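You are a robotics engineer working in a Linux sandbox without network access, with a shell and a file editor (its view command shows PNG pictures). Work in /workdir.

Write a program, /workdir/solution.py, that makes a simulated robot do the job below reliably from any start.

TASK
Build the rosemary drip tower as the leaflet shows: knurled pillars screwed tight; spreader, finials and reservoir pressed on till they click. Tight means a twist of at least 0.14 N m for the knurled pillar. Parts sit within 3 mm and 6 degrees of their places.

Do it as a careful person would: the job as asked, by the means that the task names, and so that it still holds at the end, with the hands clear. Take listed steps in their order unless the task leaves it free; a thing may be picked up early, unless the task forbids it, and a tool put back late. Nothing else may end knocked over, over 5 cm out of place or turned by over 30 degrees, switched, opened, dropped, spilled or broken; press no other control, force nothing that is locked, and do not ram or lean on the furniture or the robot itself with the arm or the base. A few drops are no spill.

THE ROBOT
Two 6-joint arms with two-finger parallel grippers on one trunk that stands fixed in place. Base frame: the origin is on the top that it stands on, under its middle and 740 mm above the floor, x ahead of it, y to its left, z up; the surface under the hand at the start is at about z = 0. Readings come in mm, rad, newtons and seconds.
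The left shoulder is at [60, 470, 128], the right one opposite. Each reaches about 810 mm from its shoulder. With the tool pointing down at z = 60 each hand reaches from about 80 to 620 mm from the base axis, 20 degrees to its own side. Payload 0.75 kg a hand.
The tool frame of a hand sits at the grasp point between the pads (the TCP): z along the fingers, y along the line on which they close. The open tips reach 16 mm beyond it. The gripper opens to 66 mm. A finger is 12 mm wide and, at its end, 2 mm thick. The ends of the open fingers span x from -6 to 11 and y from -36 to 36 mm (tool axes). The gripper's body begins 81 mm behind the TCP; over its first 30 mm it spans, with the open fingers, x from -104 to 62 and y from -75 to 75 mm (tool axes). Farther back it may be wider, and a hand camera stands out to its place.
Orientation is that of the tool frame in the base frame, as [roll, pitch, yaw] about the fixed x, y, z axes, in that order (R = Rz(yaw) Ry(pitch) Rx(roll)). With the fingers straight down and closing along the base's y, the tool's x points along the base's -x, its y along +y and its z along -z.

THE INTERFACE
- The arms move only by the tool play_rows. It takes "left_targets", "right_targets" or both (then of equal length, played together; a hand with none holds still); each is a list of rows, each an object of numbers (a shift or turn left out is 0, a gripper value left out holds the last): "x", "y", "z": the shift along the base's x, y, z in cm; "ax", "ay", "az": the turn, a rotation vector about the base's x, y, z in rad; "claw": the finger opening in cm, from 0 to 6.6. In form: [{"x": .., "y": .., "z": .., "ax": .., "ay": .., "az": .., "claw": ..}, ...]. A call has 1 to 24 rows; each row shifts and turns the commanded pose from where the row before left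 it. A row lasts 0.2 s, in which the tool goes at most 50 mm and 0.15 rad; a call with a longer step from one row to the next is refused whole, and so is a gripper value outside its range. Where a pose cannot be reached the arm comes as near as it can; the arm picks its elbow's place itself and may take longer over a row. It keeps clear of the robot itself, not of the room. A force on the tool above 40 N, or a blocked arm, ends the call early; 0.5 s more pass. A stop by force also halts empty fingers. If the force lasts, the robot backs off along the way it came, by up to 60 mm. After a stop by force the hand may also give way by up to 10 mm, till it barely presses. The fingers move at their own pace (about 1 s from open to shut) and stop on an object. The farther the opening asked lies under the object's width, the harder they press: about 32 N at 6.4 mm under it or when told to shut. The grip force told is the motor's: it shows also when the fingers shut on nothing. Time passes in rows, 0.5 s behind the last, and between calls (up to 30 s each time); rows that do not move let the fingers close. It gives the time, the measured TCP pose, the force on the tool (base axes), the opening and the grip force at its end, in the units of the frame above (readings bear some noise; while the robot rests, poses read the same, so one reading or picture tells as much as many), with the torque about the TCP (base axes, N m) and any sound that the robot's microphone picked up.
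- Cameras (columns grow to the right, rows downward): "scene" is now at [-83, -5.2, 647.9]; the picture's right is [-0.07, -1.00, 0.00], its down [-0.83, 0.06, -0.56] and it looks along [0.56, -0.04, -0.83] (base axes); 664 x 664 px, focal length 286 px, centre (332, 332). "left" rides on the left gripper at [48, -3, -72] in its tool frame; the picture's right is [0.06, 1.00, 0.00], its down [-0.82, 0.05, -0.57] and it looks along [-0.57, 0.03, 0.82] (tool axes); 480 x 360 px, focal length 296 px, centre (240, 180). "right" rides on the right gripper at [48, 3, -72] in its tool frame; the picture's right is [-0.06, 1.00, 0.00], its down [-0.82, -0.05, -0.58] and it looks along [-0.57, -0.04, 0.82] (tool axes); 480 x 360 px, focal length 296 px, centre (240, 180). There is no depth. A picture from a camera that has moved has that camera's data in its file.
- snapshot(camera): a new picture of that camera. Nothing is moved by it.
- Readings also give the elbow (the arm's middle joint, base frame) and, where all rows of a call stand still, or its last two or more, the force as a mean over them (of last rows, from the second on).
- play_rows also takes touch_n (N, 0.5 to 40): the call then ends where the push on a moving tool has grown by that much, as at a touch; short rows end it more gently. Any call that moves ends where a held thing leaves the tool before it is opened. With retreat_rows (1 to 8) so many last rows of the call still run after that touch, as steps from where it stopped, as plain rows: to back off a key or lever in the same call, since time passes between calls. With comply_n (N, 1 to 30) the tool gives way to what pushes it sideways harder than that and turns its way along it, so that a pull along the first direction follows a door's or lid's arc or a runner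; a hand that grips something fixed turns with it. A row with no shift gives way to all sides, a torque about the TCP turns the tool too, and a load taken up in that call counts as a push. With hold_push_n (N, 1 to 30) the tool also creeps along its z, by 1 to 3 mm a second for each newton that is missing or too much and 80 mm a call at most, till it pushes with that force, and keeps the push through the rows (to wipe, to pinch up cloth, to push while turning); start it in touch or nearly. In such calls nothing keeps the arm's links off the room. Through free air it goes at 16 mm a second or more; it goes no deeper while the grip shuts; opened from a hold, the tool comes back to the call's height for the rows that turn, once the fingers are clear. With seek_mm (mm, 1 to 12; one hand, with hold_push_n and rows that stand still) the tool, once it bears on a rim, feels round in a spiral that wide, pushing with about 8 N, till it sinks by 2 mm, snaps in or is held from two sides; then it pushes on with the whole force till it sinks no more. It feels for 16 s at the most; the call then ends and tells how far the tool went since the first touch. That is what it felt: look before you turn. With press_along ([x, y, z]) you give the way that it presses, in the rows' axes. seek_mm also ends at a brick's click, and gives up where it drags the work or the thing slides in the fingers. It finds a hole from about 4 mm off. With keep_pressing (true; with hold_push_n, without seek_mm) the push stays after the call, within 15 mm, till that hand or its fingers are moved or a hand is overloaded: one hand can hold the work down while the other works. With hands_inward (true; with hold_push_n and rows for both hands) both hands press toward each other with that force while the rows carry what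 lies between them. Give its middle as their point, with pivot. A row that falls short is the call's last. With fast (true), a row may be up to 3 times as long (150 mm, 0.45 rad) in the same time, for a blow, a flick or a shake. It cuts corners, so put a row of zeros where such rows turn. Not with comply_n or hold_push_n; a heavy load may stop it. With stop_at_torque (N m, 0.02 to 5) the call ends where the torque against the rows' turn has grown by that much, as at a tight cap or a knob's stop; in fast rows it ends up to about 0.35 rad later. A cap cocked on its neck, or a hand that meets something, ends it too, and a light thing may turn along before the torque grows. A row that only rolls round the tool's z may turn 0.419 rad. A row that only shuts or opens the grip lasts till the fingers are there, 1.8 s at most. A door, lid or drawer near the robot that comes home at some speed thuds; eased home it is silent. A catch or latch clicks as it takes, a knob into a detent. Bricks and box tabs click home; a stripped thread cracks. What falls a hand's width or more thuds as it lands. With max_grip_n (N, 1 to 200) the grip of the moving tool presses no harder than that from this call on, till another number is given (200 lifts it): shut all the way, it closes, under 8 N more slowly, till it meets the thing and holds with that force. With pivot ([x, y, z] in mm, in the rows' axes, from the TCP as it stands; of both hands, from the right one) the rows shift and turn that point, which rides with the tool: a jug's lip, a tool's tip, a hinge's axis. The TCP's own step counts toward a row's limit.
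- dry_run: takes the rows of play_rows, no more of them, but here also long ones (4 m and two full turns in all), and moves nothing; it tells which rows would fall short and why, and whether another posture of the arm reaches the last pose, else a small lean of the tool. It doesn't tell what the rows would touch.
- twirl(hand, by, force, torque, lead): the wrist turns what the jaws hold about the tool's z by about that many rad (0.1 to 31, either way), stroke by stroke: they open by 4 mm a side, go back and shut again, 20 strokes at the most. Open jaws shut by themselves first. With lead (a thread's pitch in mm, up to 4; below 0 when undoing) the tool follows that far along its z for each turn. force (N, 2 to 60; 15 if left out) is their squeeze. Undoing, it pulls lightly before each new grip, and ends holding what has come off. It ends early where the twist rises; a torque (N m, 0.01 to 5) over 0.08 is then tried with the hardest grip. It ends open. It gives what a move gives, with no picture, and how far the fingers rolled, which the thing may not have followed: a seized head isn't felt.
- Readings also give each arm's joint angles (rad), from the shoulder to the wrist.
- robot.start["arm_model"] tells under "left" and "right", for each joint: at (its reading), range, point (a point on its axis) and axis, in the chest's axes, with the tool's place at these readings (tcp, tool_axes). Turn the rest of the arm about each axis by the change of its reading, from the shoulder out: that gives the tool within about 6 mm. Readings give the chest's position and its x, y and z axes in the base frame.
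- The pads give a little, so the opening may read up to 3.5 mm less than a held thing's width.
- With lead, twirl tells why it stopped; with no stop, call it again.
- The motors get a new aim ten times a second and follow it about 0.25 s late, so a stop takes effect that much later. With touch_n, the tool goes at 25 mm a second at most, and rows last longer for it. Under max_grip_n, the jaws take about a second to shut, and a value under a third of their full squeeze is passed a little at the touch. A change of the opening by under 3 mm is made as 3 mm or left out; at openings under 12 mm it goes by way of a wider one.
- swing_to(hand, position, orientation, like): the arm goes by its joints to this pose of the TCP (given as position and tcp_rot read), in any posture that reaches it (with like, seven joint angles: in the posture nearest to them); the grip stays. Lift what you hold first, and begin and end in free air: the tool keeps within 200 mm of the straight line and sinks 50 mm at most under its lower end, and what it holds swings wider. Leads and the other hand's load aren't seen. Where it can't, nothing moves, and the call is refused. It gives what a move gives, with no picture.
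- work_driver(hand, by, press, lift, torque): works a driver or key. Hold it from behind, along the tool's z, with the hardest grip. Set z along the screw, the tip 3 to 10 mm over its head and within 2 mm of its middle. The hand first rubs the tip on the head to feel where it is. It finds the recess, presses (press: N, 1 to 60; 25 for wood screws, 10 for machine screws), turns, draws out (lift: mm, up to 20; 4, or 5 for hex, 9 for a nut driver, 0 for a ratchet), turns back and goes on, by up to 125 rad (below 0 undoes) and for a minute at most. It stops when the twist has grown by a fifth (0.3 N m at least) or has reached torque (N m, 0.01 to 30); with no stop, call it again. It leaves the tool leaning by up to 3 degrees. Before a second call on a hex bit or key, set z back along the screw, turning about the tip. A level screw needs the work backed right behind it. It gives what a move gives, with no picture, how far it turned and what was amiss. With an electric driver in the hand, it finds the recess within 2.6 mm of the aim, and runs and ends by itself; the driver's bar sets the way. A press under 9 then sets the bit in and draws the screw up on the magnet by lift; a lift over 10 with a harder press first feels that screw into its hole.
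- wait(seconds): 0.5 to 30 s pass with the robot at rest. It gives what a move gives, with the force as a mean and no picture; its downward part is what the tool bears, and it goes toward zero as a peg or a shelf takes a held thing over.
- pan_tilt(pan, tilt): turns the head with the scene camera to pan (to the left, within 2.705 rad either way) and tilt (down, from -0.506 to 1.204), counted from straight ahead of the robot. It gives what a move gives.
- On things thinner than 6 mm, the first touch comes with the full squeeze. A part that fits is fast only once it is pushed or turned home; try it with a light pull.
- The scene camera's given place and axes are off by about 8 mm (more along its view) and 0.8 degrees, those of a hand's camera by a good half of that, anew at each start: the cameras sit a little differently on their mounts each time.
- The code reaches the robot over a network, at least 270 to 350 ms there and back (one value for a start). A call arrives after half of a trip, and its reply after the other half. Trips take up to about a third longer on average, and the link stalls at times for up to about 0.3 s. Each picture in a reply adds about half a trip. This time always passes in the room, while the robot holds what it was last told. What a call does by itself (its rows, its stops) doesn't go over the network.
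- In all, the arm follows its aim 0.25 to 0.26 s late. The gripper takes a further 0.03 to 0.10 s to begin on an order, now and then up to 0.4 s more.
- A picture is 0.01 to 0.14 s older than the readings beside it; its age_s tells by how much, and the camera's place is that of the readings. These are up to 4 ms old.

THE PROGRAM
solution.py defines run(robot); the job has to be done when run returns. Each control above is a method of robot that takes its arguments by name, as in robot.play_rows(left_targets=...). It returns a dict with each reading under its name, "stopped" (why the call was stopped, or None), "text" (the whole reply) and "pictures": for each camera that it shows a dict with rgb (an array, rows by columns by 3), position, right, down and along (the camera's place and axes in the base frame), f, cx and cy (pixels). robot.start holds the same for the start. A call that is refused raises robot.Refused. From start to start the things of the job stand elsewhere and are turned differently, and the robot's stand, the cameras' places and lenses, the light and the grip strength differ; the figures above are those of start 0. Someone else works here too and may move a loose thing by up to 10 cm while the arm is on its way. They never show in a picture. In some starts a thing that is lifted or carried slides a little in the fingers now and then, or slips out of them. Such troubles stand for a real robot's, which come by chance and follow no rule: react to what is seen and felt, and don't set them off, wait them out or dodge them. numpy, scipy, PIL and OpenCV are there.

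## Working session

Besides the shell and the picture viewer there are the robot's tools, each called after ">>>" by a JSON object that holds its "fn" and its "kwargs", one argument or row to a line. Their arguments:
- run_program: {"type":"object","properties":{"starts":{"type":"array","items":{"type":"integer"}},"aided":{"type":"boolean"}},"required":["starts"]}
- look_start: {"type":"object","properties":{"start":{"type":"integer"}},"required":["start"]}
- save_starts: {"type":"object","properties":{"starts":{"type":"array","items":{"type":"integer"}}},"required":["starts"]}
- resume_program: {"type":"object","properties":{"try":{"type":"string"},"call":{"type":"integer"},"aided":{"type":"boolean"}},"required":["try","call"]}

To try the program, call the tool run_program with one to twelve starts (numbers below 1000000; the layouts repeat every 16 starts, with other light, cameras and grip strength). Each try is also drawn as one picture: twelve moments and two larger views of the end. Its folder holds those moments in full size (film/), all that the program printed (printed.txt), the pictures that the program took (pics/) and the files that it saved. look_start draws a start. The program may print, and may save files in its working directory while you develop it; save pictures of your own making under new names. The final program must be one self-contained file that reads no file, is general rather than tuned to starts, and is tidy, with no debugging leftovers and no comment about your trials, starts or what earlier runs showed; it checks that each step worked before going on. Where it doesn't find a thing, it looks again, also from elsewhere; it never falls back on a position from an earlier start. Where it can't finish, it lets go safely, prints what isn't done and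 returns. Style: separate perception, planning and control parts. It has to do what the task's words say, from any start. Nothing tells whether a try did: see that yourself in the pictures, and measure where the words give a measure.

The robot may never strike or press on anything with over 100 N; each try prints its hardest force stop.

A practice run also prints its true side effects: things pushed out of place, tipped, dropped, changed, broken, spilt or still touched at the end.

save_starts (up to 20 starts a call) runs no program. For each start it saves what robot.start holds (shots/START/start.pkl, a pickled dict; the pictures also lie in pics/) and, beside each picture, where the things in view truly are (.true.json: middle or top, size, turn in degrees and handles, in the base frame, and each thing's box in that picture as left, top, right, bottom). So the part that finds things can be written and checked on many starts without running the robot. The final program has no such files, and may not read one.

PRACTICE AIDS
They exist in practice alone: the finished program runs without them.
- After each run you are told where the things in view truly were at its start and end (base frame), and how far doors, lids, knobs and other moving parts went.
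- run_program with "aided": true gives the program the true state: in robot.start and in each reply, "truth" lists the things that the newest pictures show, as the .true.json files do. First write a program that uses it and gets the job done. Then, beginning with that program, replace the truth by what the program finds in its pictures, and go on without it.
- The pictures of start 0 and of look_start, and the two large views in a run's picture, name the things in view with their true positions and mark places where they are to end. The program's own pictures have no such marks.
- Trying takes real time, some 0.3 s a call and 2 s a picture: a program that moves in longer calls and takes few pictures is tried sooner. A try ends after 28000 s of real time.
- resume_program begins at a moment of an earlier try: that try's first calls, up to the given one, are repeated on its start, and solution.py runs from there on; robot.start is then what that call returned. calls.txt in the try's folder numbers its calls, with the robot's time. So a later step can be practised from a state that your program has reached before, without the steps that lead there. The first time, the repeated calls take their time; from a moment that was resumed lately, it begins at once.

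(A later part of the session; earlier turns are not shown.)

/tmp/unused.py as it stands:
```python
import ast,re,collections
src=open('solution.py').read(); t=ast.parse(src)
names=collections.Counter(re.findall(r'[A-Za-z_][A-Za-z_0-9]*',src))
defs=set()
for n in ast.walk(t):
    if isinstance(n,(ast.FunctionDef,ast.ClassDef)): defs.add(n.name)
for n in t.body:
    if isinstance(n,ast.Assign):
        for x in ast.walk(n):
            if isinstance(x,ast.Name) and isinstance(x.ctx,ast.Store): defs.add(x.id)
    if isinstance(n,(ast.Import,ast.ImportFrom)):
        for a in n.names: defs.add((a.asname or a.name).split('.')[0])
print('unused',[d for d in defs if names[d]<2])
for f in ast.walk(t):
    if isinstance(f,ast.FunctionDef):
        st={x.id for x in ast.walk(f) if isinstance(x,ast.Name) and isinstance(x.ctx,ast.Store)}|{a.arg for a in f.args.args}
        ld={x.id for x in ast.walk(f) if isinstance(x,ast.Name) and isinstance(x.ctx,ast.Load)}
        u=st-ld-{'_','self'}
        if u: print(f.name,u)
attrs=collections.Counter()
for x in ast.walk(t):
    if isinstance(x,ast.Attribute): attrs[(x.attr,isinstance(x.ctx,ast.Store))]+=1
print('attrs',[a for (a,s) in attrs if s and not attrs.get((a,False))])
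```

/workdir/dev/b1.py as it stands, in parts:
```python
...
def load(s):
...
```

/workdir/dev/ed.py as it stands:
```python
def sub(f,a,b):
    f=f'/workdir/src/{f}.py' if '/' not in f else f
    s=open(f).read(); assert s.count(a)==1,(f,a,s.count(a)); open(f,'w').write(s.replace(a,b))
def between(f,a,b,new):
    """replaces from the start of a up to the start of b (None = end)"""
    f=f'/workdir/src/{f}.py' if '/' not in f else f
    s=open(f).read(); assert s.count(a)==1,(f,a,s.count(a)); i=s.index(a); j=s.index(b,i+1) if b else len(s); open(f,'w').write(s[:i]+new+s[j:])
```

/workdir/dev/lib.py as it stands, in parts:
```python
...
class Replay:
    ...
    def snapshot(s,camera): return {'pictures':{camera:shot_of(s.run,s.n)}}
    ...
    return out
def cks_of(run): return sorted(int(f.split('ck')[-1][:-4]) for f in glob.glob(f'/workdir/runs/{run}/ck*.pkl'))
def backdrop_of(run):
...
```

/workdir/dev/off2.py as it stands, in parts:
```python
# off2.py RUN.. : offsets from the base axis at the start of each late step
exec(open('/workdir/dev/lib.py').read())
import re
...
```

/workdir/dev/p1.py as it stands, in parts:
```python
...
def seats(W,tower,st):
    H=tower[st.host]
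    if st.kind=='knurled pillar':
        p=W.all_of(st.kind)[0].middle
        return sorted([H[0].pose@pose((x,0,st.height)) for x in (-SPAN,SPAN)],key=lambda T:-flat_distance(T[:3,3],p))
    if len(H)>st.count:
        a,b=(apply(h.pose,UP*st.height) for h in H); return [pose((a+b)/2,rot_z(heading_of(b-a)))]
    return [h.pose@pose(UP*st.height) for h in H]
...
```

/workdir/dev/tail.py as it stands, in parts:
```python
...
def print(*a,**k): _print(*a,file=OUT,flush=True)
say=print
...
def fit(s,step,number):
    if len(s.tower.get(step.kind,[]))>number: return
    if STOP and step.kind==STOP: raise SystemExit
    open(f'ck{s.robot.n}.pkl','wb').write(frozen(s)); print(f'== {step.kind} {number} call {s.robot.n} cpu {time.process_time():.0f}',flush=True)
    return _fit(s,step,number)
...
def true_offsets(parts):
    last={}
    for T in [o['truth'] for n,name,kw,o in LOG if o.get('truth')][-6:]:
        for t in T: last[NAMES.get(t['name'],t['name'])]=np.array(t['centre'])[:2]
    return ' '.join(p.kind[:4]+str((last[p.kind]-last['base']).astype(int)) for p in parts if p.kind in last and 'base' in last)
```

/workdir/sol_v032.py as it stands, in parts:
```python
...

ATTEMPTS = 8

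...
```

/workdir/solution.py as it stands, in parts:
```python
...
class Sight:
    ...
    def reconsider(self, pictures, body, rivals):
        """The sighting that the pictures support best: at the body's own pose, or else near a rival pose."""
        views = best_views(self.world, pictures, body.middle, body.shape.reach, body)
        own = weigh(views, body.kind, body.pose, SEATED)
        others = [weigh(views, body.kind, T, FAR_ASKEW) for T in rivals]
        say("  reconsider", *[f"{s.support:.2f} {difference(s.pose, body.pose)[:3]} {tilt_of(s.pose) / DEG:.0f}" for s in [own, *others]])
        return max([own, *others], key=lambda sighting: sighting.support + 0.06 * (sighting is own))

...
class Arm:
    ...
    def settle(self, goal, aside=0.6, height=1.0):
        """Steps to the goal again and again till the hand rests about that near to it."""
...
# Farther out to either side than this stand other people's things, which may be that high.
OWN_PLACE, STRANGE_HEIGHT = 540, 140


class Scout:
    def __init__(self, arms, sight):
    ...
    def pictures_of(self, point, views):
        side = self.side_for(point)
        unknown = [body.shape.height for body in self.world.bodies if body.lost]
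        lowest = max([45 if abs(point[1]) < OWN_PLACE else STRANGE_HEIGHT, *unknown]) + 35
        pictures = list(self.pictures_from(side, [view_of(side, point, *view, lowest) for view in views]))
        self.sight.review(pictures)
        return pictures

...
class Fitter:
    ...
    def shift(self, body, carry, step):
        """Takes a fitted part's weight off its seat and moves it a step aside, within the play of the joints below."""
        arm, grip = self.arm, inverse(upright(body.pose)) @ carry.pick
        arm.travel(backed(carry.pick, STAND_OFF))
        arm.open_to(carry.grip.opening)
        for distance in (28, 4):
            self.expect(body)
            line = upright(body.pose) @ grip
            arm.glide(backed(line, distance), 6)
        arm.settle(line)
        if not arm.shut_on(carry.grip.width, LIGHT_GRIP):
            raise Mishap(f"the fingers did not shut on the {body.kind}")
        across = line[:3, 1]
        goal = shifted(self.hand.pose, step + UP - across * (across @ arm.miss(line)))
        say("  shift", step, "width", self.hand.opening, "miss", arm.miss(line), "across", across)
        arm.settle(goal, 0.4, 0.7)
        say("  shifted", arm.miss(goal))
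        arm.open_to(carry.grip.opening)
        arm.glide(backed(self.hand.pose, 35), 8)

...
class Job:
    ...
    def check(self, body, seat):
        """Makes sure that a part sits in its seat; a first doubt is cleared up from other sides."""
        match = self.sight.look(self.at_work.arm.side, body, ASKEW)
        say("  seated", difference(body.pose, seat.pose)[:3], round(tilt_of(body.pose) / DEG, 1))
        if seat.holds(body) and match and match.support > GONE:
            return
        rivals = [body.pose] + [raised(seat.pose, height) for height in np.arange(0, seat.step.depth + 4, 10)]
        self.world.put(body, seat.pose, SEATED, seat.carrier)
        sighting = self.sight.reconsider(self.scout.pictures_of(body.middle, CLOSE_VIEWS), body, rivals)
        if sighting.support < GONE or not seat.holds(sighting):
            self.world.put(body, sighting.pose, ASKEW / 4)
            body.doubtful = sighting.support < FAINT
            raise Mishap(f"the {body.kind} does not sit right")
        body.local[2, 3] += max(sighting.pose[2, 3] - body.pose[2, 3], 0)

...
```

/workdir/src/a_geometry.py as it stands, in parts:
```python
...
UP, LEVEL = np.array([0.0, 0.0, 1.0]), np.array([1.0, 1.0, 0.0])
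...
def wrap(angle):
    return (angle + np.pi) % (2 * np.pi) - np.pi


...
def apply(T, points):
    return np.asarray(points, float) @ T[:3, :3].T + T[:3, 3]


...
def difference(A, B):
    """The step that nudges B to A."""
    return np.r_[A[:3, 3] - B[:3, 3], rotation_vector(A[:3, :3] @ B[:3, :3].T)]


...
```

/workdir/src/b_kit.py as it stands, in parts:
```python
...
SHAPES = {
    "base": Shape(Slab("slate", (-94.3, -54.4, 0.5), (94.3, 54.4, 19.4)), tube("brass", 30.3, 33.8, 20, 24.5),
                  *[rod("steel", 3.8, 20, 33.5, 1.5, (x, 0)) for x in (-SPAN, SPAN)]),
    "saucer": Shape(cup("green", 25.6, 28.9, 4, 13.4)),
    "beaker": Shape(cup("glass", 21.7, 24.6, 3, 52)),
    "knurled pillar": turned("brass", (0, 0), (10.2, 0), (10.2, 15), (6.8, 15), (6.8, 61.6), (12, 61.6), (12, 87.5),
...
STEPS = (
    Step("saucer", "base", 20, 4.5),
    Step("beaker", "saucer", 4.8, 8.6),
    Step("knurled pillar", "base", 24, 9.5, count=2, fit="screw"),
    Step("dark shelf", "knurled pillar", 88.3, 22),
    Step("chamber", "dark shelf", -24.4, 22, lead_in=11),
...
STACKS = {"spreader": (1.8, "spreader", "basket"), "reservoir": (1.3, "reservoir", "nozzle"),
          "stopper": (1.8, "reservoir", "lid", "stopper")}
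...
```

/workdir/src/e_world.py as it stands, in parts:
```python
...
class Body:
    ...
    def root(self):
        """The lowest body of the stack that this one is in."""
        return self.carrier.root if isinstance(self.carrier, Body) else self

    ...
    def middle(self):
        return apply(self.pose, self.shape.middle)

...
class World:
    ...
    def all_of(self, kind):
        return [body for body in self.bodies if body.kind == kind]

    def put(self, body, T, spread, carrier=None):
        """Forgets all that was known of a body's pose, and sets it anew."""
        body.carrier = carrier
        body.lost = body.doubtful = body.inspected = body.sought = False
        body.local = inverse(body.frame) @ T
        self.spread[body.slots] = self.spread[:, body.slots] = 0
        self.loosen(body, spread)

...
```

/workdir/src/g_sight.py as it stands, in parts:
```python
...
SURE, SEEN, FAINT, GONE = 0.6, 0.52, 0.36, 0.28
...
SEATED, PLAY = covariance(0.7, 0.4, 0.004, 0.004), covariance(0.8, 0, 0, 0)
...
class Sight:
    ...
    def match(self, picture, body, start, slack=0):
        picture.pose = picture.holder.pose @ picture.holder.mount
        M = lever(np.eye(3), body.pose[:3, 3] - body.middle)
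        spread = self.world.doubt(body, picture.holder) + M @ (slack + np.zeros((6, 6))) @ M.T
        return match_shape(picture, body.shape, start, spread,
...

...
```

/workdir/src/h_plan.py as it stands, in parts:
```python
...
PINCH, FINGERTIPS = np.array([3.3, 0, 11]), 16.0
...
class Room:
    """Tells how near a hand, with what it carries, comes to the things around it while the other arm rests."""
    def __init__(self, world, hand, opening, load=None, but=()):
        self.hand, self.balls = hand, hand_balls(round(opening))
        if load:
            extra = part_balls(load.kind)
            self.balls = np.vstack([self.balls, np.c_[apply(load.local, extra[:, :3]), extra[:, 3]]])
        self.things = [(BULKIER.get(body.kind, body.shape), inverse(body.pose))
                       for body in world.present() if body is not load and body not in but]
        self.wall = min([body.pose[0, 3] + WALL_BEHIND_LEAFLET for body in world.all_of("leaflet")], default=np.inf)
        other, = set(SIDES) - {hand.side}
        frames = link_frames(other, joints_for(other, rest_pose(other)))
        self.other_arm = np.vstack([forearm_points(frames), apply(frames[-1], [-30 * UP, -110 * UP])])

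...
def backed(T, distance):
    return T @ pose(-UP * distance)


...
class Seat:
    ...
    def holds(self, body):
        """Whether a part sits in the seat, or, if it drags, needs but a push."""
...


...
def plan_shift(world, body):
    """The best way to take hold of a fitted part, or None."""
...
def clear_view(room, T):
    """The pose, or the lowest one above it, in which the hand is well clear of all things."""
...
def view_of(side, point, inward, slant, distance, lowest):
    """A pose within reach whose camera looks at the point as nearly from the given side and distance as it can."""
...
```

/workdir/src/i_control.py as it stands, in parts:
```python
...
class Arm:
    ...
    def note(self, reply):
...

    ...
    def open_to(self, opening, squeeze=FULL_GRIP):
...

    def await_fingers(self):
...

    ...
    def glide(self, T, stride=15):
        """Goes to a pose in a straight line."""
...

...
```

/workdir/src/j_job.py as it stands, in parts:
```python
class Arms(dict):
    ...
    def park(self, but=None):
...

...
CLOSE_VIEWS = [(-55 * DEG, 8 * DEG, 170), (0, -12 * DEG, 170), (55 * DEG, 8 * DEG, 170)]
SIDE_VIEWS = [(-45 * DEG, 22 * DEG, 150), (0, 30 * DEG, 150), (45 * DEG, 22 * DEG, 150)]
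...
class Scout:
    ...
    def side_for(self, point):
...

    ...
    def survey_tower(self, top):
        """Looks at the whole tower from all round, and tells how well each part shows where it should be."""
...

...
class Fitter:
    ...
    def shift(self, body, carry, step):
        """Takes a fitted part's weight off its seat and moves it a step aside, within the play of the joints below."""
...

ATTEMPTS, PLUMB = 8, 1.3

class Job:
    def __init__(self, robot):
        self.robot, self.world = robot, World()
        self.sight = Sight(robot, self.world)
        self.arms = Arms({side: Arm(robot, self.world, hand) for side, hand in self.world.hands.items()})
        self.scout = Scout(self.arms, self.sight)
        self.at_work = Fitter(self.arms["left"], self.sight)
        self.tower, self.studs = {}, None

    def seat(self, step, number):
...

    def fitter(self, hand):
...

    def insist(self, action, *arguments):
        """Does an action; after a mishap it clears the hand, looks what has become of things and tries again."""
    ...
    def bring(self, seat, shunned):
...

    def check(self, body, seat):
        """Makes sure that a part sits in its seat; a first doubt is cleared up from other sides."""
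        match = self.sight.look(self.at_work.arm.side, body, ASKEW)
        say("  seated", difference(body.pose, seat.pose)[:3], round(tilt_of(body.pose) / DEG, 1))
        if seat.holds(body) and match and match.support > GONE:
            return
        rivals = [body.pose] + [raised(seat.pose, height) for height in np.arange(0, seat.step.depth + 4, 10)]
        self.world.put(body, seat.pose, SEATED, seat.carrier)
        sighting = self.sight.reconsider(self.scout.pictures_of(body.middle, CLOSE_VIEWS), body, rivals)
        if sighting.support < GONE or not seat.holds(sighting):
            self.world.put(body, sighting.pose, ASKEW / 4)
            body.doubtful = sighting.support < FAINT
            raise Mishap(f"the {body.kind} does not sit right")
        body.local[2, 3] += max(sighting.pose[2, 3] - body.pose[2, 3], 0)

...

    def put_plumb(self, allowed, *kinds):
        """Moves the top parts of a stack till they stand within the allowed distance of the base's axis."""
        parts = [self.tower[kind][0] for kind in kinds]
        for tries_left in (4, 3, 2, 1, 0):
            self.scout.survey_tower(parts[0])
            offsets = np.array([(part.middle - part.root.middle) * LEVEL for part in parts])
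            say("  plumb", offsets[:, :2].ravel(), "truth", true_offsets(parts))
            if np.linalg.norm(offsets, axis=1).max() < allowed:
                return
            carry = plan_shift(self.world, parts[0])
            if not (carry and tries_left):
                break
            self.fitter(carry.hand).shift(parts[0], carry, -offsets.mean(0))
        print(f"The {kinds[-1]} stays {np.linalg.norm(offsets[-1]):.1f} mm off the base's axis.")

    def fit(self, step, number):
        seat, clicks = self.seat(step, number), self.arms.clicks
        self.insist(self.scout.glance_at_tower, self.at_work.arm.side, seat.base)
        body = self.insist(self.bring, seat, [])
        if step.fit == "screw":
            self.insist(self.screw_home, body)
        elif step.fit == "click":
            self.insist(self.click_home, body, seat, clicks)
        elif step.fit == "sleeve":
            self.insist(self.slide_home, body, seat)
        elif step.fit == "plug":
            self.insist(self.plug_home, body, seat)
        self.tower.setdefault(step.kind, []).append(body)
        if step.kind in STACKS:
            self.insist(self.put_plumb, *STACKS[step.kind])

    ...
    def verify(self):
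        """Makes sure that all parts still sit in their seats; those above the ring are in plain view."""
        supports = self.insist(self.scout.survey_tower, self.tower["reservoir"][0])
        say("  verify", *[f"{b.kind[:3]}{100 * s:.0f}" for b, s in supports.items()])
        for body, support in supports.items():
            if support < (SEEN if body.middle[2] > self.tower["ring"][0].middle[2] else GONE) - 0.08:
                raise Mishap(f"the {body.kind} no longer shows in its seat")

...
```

```bash
cd /workdir/dev && sed -n 60,94p ../src/e_world.py && cat > /tmp/e.py <<'E'
from ed import *
sub('h_plan',"if body is not load and body not in but]","if body.root is not load and body not in but]")
sub('j_job','ATTEMPTS, PLUMB = 8, 1.3','ATTEMPTS = 8')
sub('j_job','self.tower, self.studs = {}, None','self.tower, self.seats, self.studs = {}, {}, None')
sub('j_job','''        if seat.holds(body) and match and match.support > GONE:
            return
        rivals =''','''        if not (seat.holds(body) and match and match.support > GONE):
            self.check_closely(body, seat)

    def check_closely(self, body, seat):
        rivals =''')
between('j_job','    def put_plumb(','    def fit(self','''    def inspect_tower(self, top):
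        """Tells how well each part shows in its seat. A lid that was found off its seat is first put back."""
        lids = self.tower.get("lid", ())
        for lid in lids:
            if lid.root is lid:
                self.bring(self.seats[lid], [])
        supports = self.scout.survey_tower(top)
        for lid in lids:
            say("  lid", round(supports.get(lid, 0), 2), difference(lid.pose, self.seats[lid].pose)[:3])
            if supports.get(lid, 0) < SEEN or not self.seats[lid].holds(lid):
                self.check_closely(lid, self.seats[lid])
        return supports

    def put_plumb(self, allowed, *kinds):
        """Moves the top parts of a stack till they stand within the allowed distance of the base's axis.

        Where they spring back, it moves them beyond it.
        """
        parts = [self.tower[kind][0] for kind in kinds]
        for gain in (1, 1.5, 1.8, 1.8, 1.5, 0):
            self.inspect_tower(parts[0])
            offsets = np.array([(part.middle - part.root.middle) * LEVEL for part in parts])
            say("  plumb", offsets[:, :2].ravel(), "truth", true_offsets(parts))
            if np.linalg.norm(offsets, axis=1).max() < allowed:
                return
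            carry = plan_shift(self.world, parts[0])
            if not (carry and gain):
                break
            self.fitter(carry.hand).shift(parts[0], carry, -gain * offsets.mean(0))
        print(f"The {kinds[-1]} stays {np.linalg.norm(offsets[-1]):.1f} mm off the base's axis.")

''')
sub('j_job','''        self.tower.setdefault(step.kind, []).append(body)
''','''        self.tower.setdefault(step.kind, []).append(body)
        self.seats[body] = seat
''')
sub('j_job','self.insist(self.scout.survey_tower, self.tower["reservoir"][0])','self.insist(self.inspect_tower, self.tower["reservoir"][0])')
E
PYTHONPATH=. python /tmp/e.py; grep -n -A3 "def wrap" ../src/*.py; grep -n "wrap(" ../src/*.py lib.py tail.py
cat > x6.py <<'E'
# resume 036_start58 in the shift that popped the lid, with the world of 037_start58/ck1214
def experiment(job):
    W=job.world; job.seats={}
    def tr(tag):
        T=job.robot.snapshot(camera='scene')['truth']; print(tag,' '.join('%s%s/%s'%(t['name'].split()[-1][:4],t['centre'],t['tilt']) for t in T if t['name'].split()[-1] in('lid','stopper','nozzle','base')))
    for a in job.arms.values(): a.note(job.robot.start); a.lead=np.zeros(6)
    step=STEPS[-1]; seat=job.seat(step,0); st=W.all_of('stopper')[0]; W.put(st,seat.pose,SEATED,seat.carrier); job.tower['stopper']=[st]
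    job.seats[job.tower['lid'][0]]=job.seat(STEPS[-2],0)
    arm=job.arms['left']; tr('at start'); print(arm.hand.opening,arm.reply['left_wrist_force'],arm.reply['left_grasp_force'],apply(arm.hand.pose,PINCH))
    if arm.hand.opening<60: arm.open_to(66); tr('opened')
    arm.glide(backed(arm.hand.pose,35),8); tr('backed')
    job.insist(job.put_plumb,*STACKS['stopper']); job.verify(); job.arms.park(); tr('end')
E
cd ..; EXP=dev/x6.py ./mk 037_start58/ck1214
```

```text
        self.kind, self.local, self.carrier = kind, local, None
        self.slots = slice(first, first + 6)
        self.lost = self.doubtful = self.inspected = self.sought = False

    @property
    def shape(self):
        return SHAPES["squeezed ring" if self.kind == "ring" and isinstance(self.carrier, Hand) else self.kind]

    @property
    def root(self):
        """The lowest body of the stack that this one is in."""
        return self.carrier.root if isinstance(self.carrier, Body) else self

    @property
    def frame(self):
        return self.carrier.pose if self.carrier else np.eye(4)

    @property
    def pose(self):
        return self.frame @ self.local

    @property
    def middle(self):
        return apply(self.pose, self.shape.middle)

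    def motion(self, about):
        return lever(self.frame[:3, :3], about - self.pose[:3, 3])

    def correct(self, step):
        self.local = nudged(self.local, step)


class World:
    def __init__(self):
        self.hands = {side: Hand(side, 24 * k) for k, side in enumerate(SIDES)}
../src/a_geometry.py:31:def wrap(angle):
../src/a_geometry.py-32-    return (angle + np.pi) % (2 * np.pi) - np.pi
../src/a_geometry.py-33-
../src/a_geometry.py-34-
../src/a_geometry.py:31:def wrap(angle):
```

>>> {"fn": "resume_program", "kwargs": {
  "try": "036_start58",
  "call": 1283,
  "aided": true
}}

```text
start 58: the program ran to its end; ended at 1986 s after 81 calls; force stops 0; side effects: none; picture: runs/038_start58/film.png
truly, at the start (base frame, mm): tower base middle [227.0, -2.0, 17.0], turned -68.0 degrees; drip saucer middle [90.0, -139.0, 7.0], turned 176.0 degrees; beaker middle [298.0, -195.0, 26.0], turned -170.0 degrees; plain pillar middle [420.0, 155.0, 58.0], turned -90.0 degrees; plain pillar middle [345.0, 155.0, 58.0], turned -90.0 degrees; dark shelf middle [384.0, 20.0, 16.0], turned -88.0 degrees; pale shelf middle [460.0, 23.0, 16.0], turned -88.0 degrees; herb chamber middle [291.0, -476.0, 31.0], turned 141.0 degrees; stem filter middle [193.0, -326.0, 35.0], turned 163.0 degrees; rosemary basket middle [159.0, 204.0, 19.0], turned -39.0 degrees; drip nozzle middle [406.0, -254.0, 46.0], turned -84.0 degrees; sealing ring middle [513.0, 287.0, 4.0], turned 41.0 degrees; reservoir lid middle [551.0, -433.0, 8.0], turned 17.0 degrees; vent stopper middle [411.0, -314.0, 41.0], turned -84.0 degrees; knurled pillar middle [420.0, 295.0, 63.0], turned -90.0 degrees; finial middle [279.0, 265.0, 19.0], turned 8.0 degrees
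truly, at the end (base frame, mm): tower base middle [227.0, -2.0, 17.0], turned -68.0 degrees; drip saucer middle [226.0, -3.0, 27.0], turned 176.0 degrees; beaker middle [226.0, -4.0, 51.0], turned -140.0 degrees; plain pillar middle [202.0, 61.0, 166.0], turned -119.0 degrees; plain pillar middle [252.0, -66.0, 166.0], turned -105.0 degrees; dark shelf middle [226.0, -3.0, 112.0], turned -68.0 degrees; pale shelf middle [227.0, -2.0, 202.0], turned -68.0 degrees; herb chamber middle [226.0, -3.0, 115.0], turned -115.0 degrees; stem filter middle [226.0, -2.0, 132.0], turned -151.0 degrees; rosemary basket middle [226.0, -3.0, 139.0], turned -53.0 degrees; drip nozzle middle [226.0, -2.0, 212.0], turned -38.0 degrees; sealing ring middle [227.0, -1.0, 220.0], turned -4.0 degrees; reservoir lid middle [226.0, -1.0, 280.0], turned 83.0 degrees; vent stopper middle [226.0, -2.0, 288.0], turned -32.0 degrees; knurled pillar middle [252.0, -66.0, 75.0], turned -149.0 degrees; finial middle [201.0, 61.0, 217.0], turned -22.0 degrees
cpu 6 calls 1295 end base[227.0, -2.0, 17.0]/0 nozz[226.0, -2.0, 212.0]/0 lid[226.0, -1.0, 280.0]/0 stop[226.0, -2.0, 288.0]/0
```

```bash
cd /workdir; cut -c1-200 runs/038_start58/out.txt
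```

```text
at start base[227.0, -2.0, 17.0]/0 nozz[226.0, -1.0, 212.0]/0 lid[229.0, -4.0, 284.0]/15 stop[228.0, -3.0, 292.0]/15
54.9 [-3.4, 2.6, -3.1] 9.8 [226.8  -1.4 244.5]
opened base[227.0, -2.0, 17.0]/0 nozz[226.0, -1.0, 212.0]/0 lid[229.0, -4.0, 284.0]/15 stop[228.0, -3.0, 292.0]/15
backed base[227.0, -2.0, 17.0]/0 nozz[226.0, -1.0, 212.0]/0 lid[229.0, -4.0, 284.0]/15 stop[228.0, -3.0, 292.0]/15
  lid 0.36 [ 0.8 -0.6  1.1]
A view is left out: there is no room for the camera.
A view is left out: there is no room for the camera.
  reconsider 0.00 [0. 0. 0.] 0 0.61 [ 5.  -3.3  1. ] 12 0.56 [ 6.2 -2.6 -0.1] 11 0.00 [-1.1 -0.3  9.2] 0
Trying again: the lid does not sit right.
lid left 24 cost 9.4 True
    look 1242 0.82/0.87 err [ 1.8 -0.5 -1.5] tilt 14/15 z 269.0 res66 sto83 fin59
    look 1244 0.81/0.83 err [ 1.7 -0.5 -1.2] tilt 14/15 z 269.0 res70 sto67 fin49
  width 53.8 56 [-0.1  0.2  0.8] 32.7
    look 1252 0.74/0.68 err [ 1.5 -0.2 -0.7] tilt 14/14 z 304.0 res67 sto53
  place cost 4.5 [-1.2  0.2  1.1 -0.   1.4 -0. ]
    look 1254 0.70/0.67 err [ 0.8 -0.9 -1.4] tilt 0/1 z 309.0 res72 sto58
    look 1257 0.69/0.67 err [ 1.2 -0.3 -1.5] tilt 0/1 z 287.0 res67 noz59 sto57
      lower -0.1,0.2,7.5/-0 -0.1,1.1,4.6/-1 -0.6,0.3,1.8/-1 0.3,-0.4,-1.5/-2
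    tap [0. 0.] [ 0.3 -0.4 -1.5]
    look 1266 0.75/0.88 err [ 0.7  0.1 -0.2] tilt 0/0 z 272.0 res68 sto69
  seated [-0.2  0.2 -0.4] 0.1
  lid 0.62 [-0.4  0.5 -0.2]
  plumb [-0.2  0.9 -0.7  1.4 -1.   0.9] truth lid[-1  1] stop[-1  0]
  lid 0.62 [-0.5  0.5 -0.2]
  verify pal68 bas59 dar80 pla58 knu52 res78 lid62 cha81 noz63 fin84 sto61 pla62 knu56 bea78 bas77 sau71 spr37 fin87
end base[227.0, -2.0, 17.0]/0 nozz[226.0, -2.0, 212.0]/0 lid[226.0, -1.0, 280.0]/0 stop[226.0, -2.0, 288.0]/0
```

```bash
cd /workdir/dev && cat > /tmp/e.py <<'E'
from ed import *
between('a_geometry','def wrap(angle)','def ','')
E
PYTHONPATH=. python /tmp/e.py; sed -n 25,36p ../src/a_geometry.py
cat > x7.py <<'E'
SQ=12
def experiment(job):
    W=job.world
    def tr(tag):
        T=job.robot.snapshot(camera='scene')['truth']; print(tag,' '.join('%s%s/%s'%(t['name'].split()[-1][:4],np.int_(t['centre']),t['tilt']) for t in T if t['name'].split()[-1] in('lid','stopper','nozzle')),arm.hand.opening,arm.reply['left_wrist_force'],arm.reply['left_grasp_force'],apply(arm.hand.pose,PINCH))
        job.robot.snapshot(camera='left')
    for a in job.arms.values(): a.note(job.robot.start); a.lead=np.zeros(6)
    arm=job.arms['left']; tr('at start')
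    arm.open_to(0,SQ); tr('shut'); arm.await_fingers(); tr('awaited')
    for k in range(4):
        arm.open_to(66); arm.await_fingers(); tr('open'); arm.open_to(0,SQ); arm.await_fingers(); tr('shut')
E
cd ..; EXP=dev/x7.py ./mk 037_start58/ck1214
```

```text
def cross(a, b):
    return a[..., [1, 2, 0]] * b[..., [2, 0, 1]] - a[..., [2, 0, 1]] * b[..., [1, 2, 0]]


def rotation(vector):
    return cv2.Rodrigues(np.array(vector, float))[0]


def rotation_vector(R):
    skew = np.array([R[2, 1] - R[1, 2], R[0, 2] - R[2, 0], R[1, 0] - R[0, 1]]) / 2
```

>>> {"fn": "resume_program", "kwargs": {
  "try": "036_start58",
  "call": 1277,
  "aided": true
}}

```text
start 58: the program ran to its end; ended at 1871 s after 40 calls; force stops 0; side effects: drip tank is still touched; picture: runs/039_start58/film.png
truly, at the start (base frame, mm): tower base middle [227.0, -2.0, 17.0], turned -68.0 degrees; drip saucer middle [90.0, -139.0, 7.0], turned 176.0 degrees; beaker middle [298.0, -195.0, 26.0], turned -170.0 degrees; plain pillar middle [420.0, 155.0, 58.0], turned -90.0 degrees; plain pillar middle [345.0, 155.0, 58.0], turned -90.0 degrees; dark shelf middle [384.0, 20.0, 16.0], turned -88.0 degrees; pale shelf middle [460.0, 23.0, 16.0], turned -88.0 degrees; herb chamber middle [291.0, -476.0, 31.0], turned 141.0 degrees; stem filter middle [193.0, -326.0, 35.0], turned 163.0 degrees; rosemary basket middle [159.0, 204.0, 19.0], turned -39.0 degrees; drip nozzle middle [406.0, -254.0, 46.0], turned -84.0 degrees; sealing ring middle [513.0, 287.0, 4.0], turned 41.0 degrees; reservoir lid middle [551.0, -433.0, 8.0], turned 17.0 degrees; vent stopper middle [411.0, -314.0, 41.0], turned -84.0 degrees; knurled pillar middle [420.0, 295.0, 63.0], turned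 -90.0 degrees; finial middle [279.0, 265.0, 19.0], turned 8.0 degrees
truly, at the end (base frame, mm): tower base middle [227.0, -2.0, 17.0], turned -68.0 degrees; drip saucer middle [226.0, -3.0, 27.0], turned 176.0 degrees; beaker middle [226.0, -4.0, 51.0], turned -140.0 degrees; plain pillar middle [202.0, 60.0, 166.0], turned -119.0 degrees; plain pillar middle [252.0, -66.0, 166.0], turned -105.0 degrees; dark shelf middle [226.0, -3.0, 112.0], turned -68.0 degrees; pale shelf middle [227.0, -3.0, 202.0], turned -68.0 degrees; herb chamber middle [226.0, -3.0, 115.0], turned -115.0 degrees; rosemary basket middle [226.0, -3.0, 139.0], turned -53.0 degrees; drip nozzle middle [226.0, -4.0, 212.0], turned -38.0 degrees; sealing ring middle [227.0, -4.0, 220.0], turned -3.0 degrees; reservoir lid middle [226.0, -5.0, 280.0], turned 107.0 degrees; vent stopper middle [226.0, -6.0, 288.0], turned -8.0 degrees; knurled pillar middle [252.0, -66.0, 75.0], turned -149.0 degrees; finial middle [202.0, 60.0, 217.0], turned -22.0 degrees; knurled pillar middle [201.0, 61.0, 75.0], turned -111.0 degrees
cpu 1 calls 1254 shut nozz[226  -4 212]/0 lid[226  -5 280]/0 stop[226  -6 288]/0 54.9 [-1.0, 1.8, 0.1] 10.0 [226.8  -3.5 243.1]
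```

```bash
cd /workdir; cut -c1-200 runs/039_start58/out.txt
```

```text
at start nozz[227  -4 212]/0 lid[226  -5 280]/0 stop[226  -6 288]/0 65.9 [2.7, -7.0, 3.5] 0.0 [226.5  -5.3 245.1]
shut nozz[226  -4 212]/0 lid[226  -5 280]/0 stop[226  -6 288]/0 54.9 [0.6, -3.1, 1.1] 9.8 [226.8  -4.  243.7]
awaited nozz[226  -4 212]/0 lid[226  -5 280]/0 stop[226  -6 288]/0 54.9 [0.3, -1.4, 2.0] 10.1 [226.8  -4.  243.7]
open nozz[226  -4 212]/0 lid[226  -5 280]/0 stop[226  -6 288]/0 65.9 [0.1, -2.1, 0.7] 0.0 [226.7  -4.  243.6]
shut nozz[226  -4 212]/0 lid[226  -5 280]/0 stop[226  -6 288]/0 54.9 [0.9, -1.8, 0.6] 10.0 [226.7  -3.9 243.6]
open nozz[226  -4 212]/0 lid[226  -5 280]/0 stop[226  -6 288]/0 65.9 [0.7, -1.7, 1.7] 0.1 [226.7  -3.9 243.5]
shut nozz[226  -4 212]/0 lid[226  -5 280]/0 stop[226  -6 288]/0 54.9 [-1.2, -0.6, 0.2] 9.6 [226.8  -3.7 243.4]
open nozz[226  -4 212]/0 lid[226  -5 280]/0 stop[226  -6 288]/0 65.9 [-0.5, -0.8, -1.0] 0.1 [226.7  -3.7 243.4]
shut nozz[226  -4 212]/0 lid[226  -5 280]/0 stop[226  -6 288]/0 54.9 [-0.8, -0.7, -0.6] 9.8 [226.8  -3.5 243. ]
open nozz[226  -4 212]/0 lid[226  -5 280]/0 stop[226  -6 288]/0 65.9 [-0.3, -0.3, -1.5] 0.1 [226.8  -3.5 243. ]
shut nozz[226  -4 212]/0 lid[226  -5 280]/0 stop[226  -6 288]/0 54.9 [-1.0, 1.8, 0.1] 10.0 [226.8  -3.5 243.1]
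```

```bash
cd /workdir; grep -n "def " dev/lib.py; sed -n 350,375p src/h_plan.py; cat > /tmp/r.py <<'E'
exec(open('/workdir/dev/lib.py').read())
import glob
for run in sorted(glob.glob('/workdir/runs/03[47]_*')):
    cks=sorted(glob.glob(run+'/ck*.pkl'),key=lambda f:int(f.split('ck')[-1][:-4]))
    class U(pickle.Unpickler):
        def persistent_load(s,p): return None if p[0]=='robot' else SHAPES[p[1]] if p[0]=='shape' else globals()[p[1]]
    job=U(open(cks[-1],'rb')).load(); W=job.world; out=[]
    for k in ('pale shelf','finial','nozzle','ring','reservoir','lid'):
        b=job.tower[k][0]; side=job.scout.side_for(b.middle); r=''
        later=[x for s in STEPS[[s.kind for s in STEPS].index(k)+1:] for x in job.tower.get(s.kind,[])]
        for V in (CLOSE_VIEWS,SIDE_VIEWS):
            for v in V:
                T=view_of(side,b.middle,*v,80)
                try: r+=str(min(9,int(np.linalg.norm((clear_view(Room(W,W.hands[side],66,but=later),T)-T)[:3,3])/10)))
                except Mishap: r+='-'
            r+='/'
        out.append(k[:4]+' '+r)
    print(run[-7:],job.tower['base'][0].middle[:2].round(),*out)
E
python /tmp/r.py
```

```text
6:def readpose(o,side):
8:def truepose(t): return pose([*t['centre'][:2],t['foot_top_z'][0]],rot_z(t['yaw']*DEG))
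9:def draw(pic,items,size=None,pad=10,sc=2,crop=True,screens=()):
17:def mont(ims,cols,out='/tmp/m.jpg',labels=None):
26:    def persistent_load(s,p): return s.robot if p[0]=='robot' else SHAPES[p[1]] if p[0]=='shape' else globals()[p[1]]
27:def thaw(path): return Un(open(f'/workdir/runs/{path}.pkl','rb')).load()
30:def runlog(run): return pickle.load(open(f'/workdir/runs/{run}/log.pkl','rb'))
31:def shot_of(run,n):
35:def look_of(run,n):
40:    def __init__(s,run,n): s.run,s.n=run,n
41:    def snapshot(s,camera): return {'pictures':{camera:shot_of(s.run,s.n)}}
42:def sight_at(run,n):
44:def pics_of(job,run,ns):
53:def cks_of(run): return sorted(int(f.split('ck')[-1][:-4]) for f in glob.glob(f'/workdir/runs/{run}/ck*.pkl'))
54:def backdrop_of(run):

def sweep_view(side, inward, distance, height, slant, turn=0):
    """A pose on an arc around the shoulder; angles count from straight ahead toward the other arm."""
    place = SHOULDER[side] * LEVEL + rot_z(INWARD[side] * inward) @ [distance, 0, height]
    return pose(place, hand_axes(INWARD[side] * (inward + turn), slant))


def clear_view(room, T):
    """The pose, or the lowest one above it, in which the hand is well clear of all things."""
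    side = room.hand.side
    postures = joints_for(side, np.array([raised(T, rise) for rise in range(0, 240, 30)]))
    postures = np.clip(postures, JOINT_LOW + 0.15, JOINT_HIGH - 0.05)
    for q in postures[room.gaps(postures).min(1) > ROUTE_MARGIN / 2]:
        return room.hand.pose_at(q)
    raise Mishap("there is no room for the camera")


def view_of(side, point, inward, slant, distance, lowest):
    """A pose within reach whose camera looks at the point as nearly from the given side and distance as it can."""
    axes = hand_axes(bearing(side, point) + INWARD[side] * inward, slant)
    T = pose(point, axes) @ pose(-CAMERA - GAZE * distance)
    q = joints_for(side, raised(T, max(lowest - T[2, 3], 0)))
    return forward(side, np.clip(q, JOINT_LOW + 0.15, JOINT_HIGH - 0.05))


start29 [ 290. -105.] pale 000/030/ fini 000/000/ nozz 000/030/ ring 000/030/ rese 000/000/ lid 000/000/
start30 [165. -75.] pale 000/033/ fini 000/000/ nozz 000/033/ ring 000/033/ rese 000/000/ lid 000/000/
start31 [259.  -6.] pale 1-1/122/ fini 111/111/ nozz 1-1/122/ ring 1-1/122/ rese 1-1/111/ lid 1-1/111/
start32 [238. -37.] pale 000/033/ fini 000/000/ nozz 000/033/ ring 000/033/ rese 0-0/000/ lid 0-0/000/
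start35 [224. -34.] pale 000/022/ fini 000/000/ nozz 000/022/ ring 000/022/ rese 0-0/000/ lid 0-0/000/
start41 [298.   3.] pale 0-0/033/ fini 101/110/ nozz 0-0/033/ ring 0-0/033/ rese 3--/000/ lid 1-3/000/
start58 [226.  -2.] pale 0-0/020/ fini 000/000/ nozz 0-0/020/ ring 0-0/020/ rese 0-0/000/ lid 3--/000/
start60 [207. -16.] pale 000/200/ fini -00/-00/ nozz 000/200/ ring 030/200/ rese 0-0/000/ lid 0-0/000/
```

```bash
cd /workdir/dev && cat > /tmp/e.py <<'E'
from ed import *
sub('j_job','''        sighting = self.sight.reconsider(self.scout.pictures_of(body.middle, CLOSE_VIEWS), body, rivals)
''','''        pictures = self.scout.pictures_of(body.middle, SIDE_VIEWS if body.middle[2] > HIGH_UP else CLOSE_VIEWS)
        sighting = self.sight.reconsider(pictures, body, rivals)
''')
sub('j_job','''OWN_PLACE, STRANGE_HEIGHT = 540, 140
''','''OWN_PLACE, STRANGE_HEIGHT = 540, 140
# The arms cannot well hold their cameras over what is higher than this.
HIGH_UP = 230
''')
sub('j_job','''        arm.settle(goal, 0.4, 0.7)
''','''        arm.glide(goal, 0.7)
        arm.settle(goal, 0.4, 0.7)
''')
E
PYTHONPATH=. python /tmp/e.py; cd ..; ./fin; python /tmp/unused.py; cp solution.py sol_v040.py
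```

```text
2495 lines; longest 133
unused ['__len__', 'run']
press {'force'}
attrs []
```

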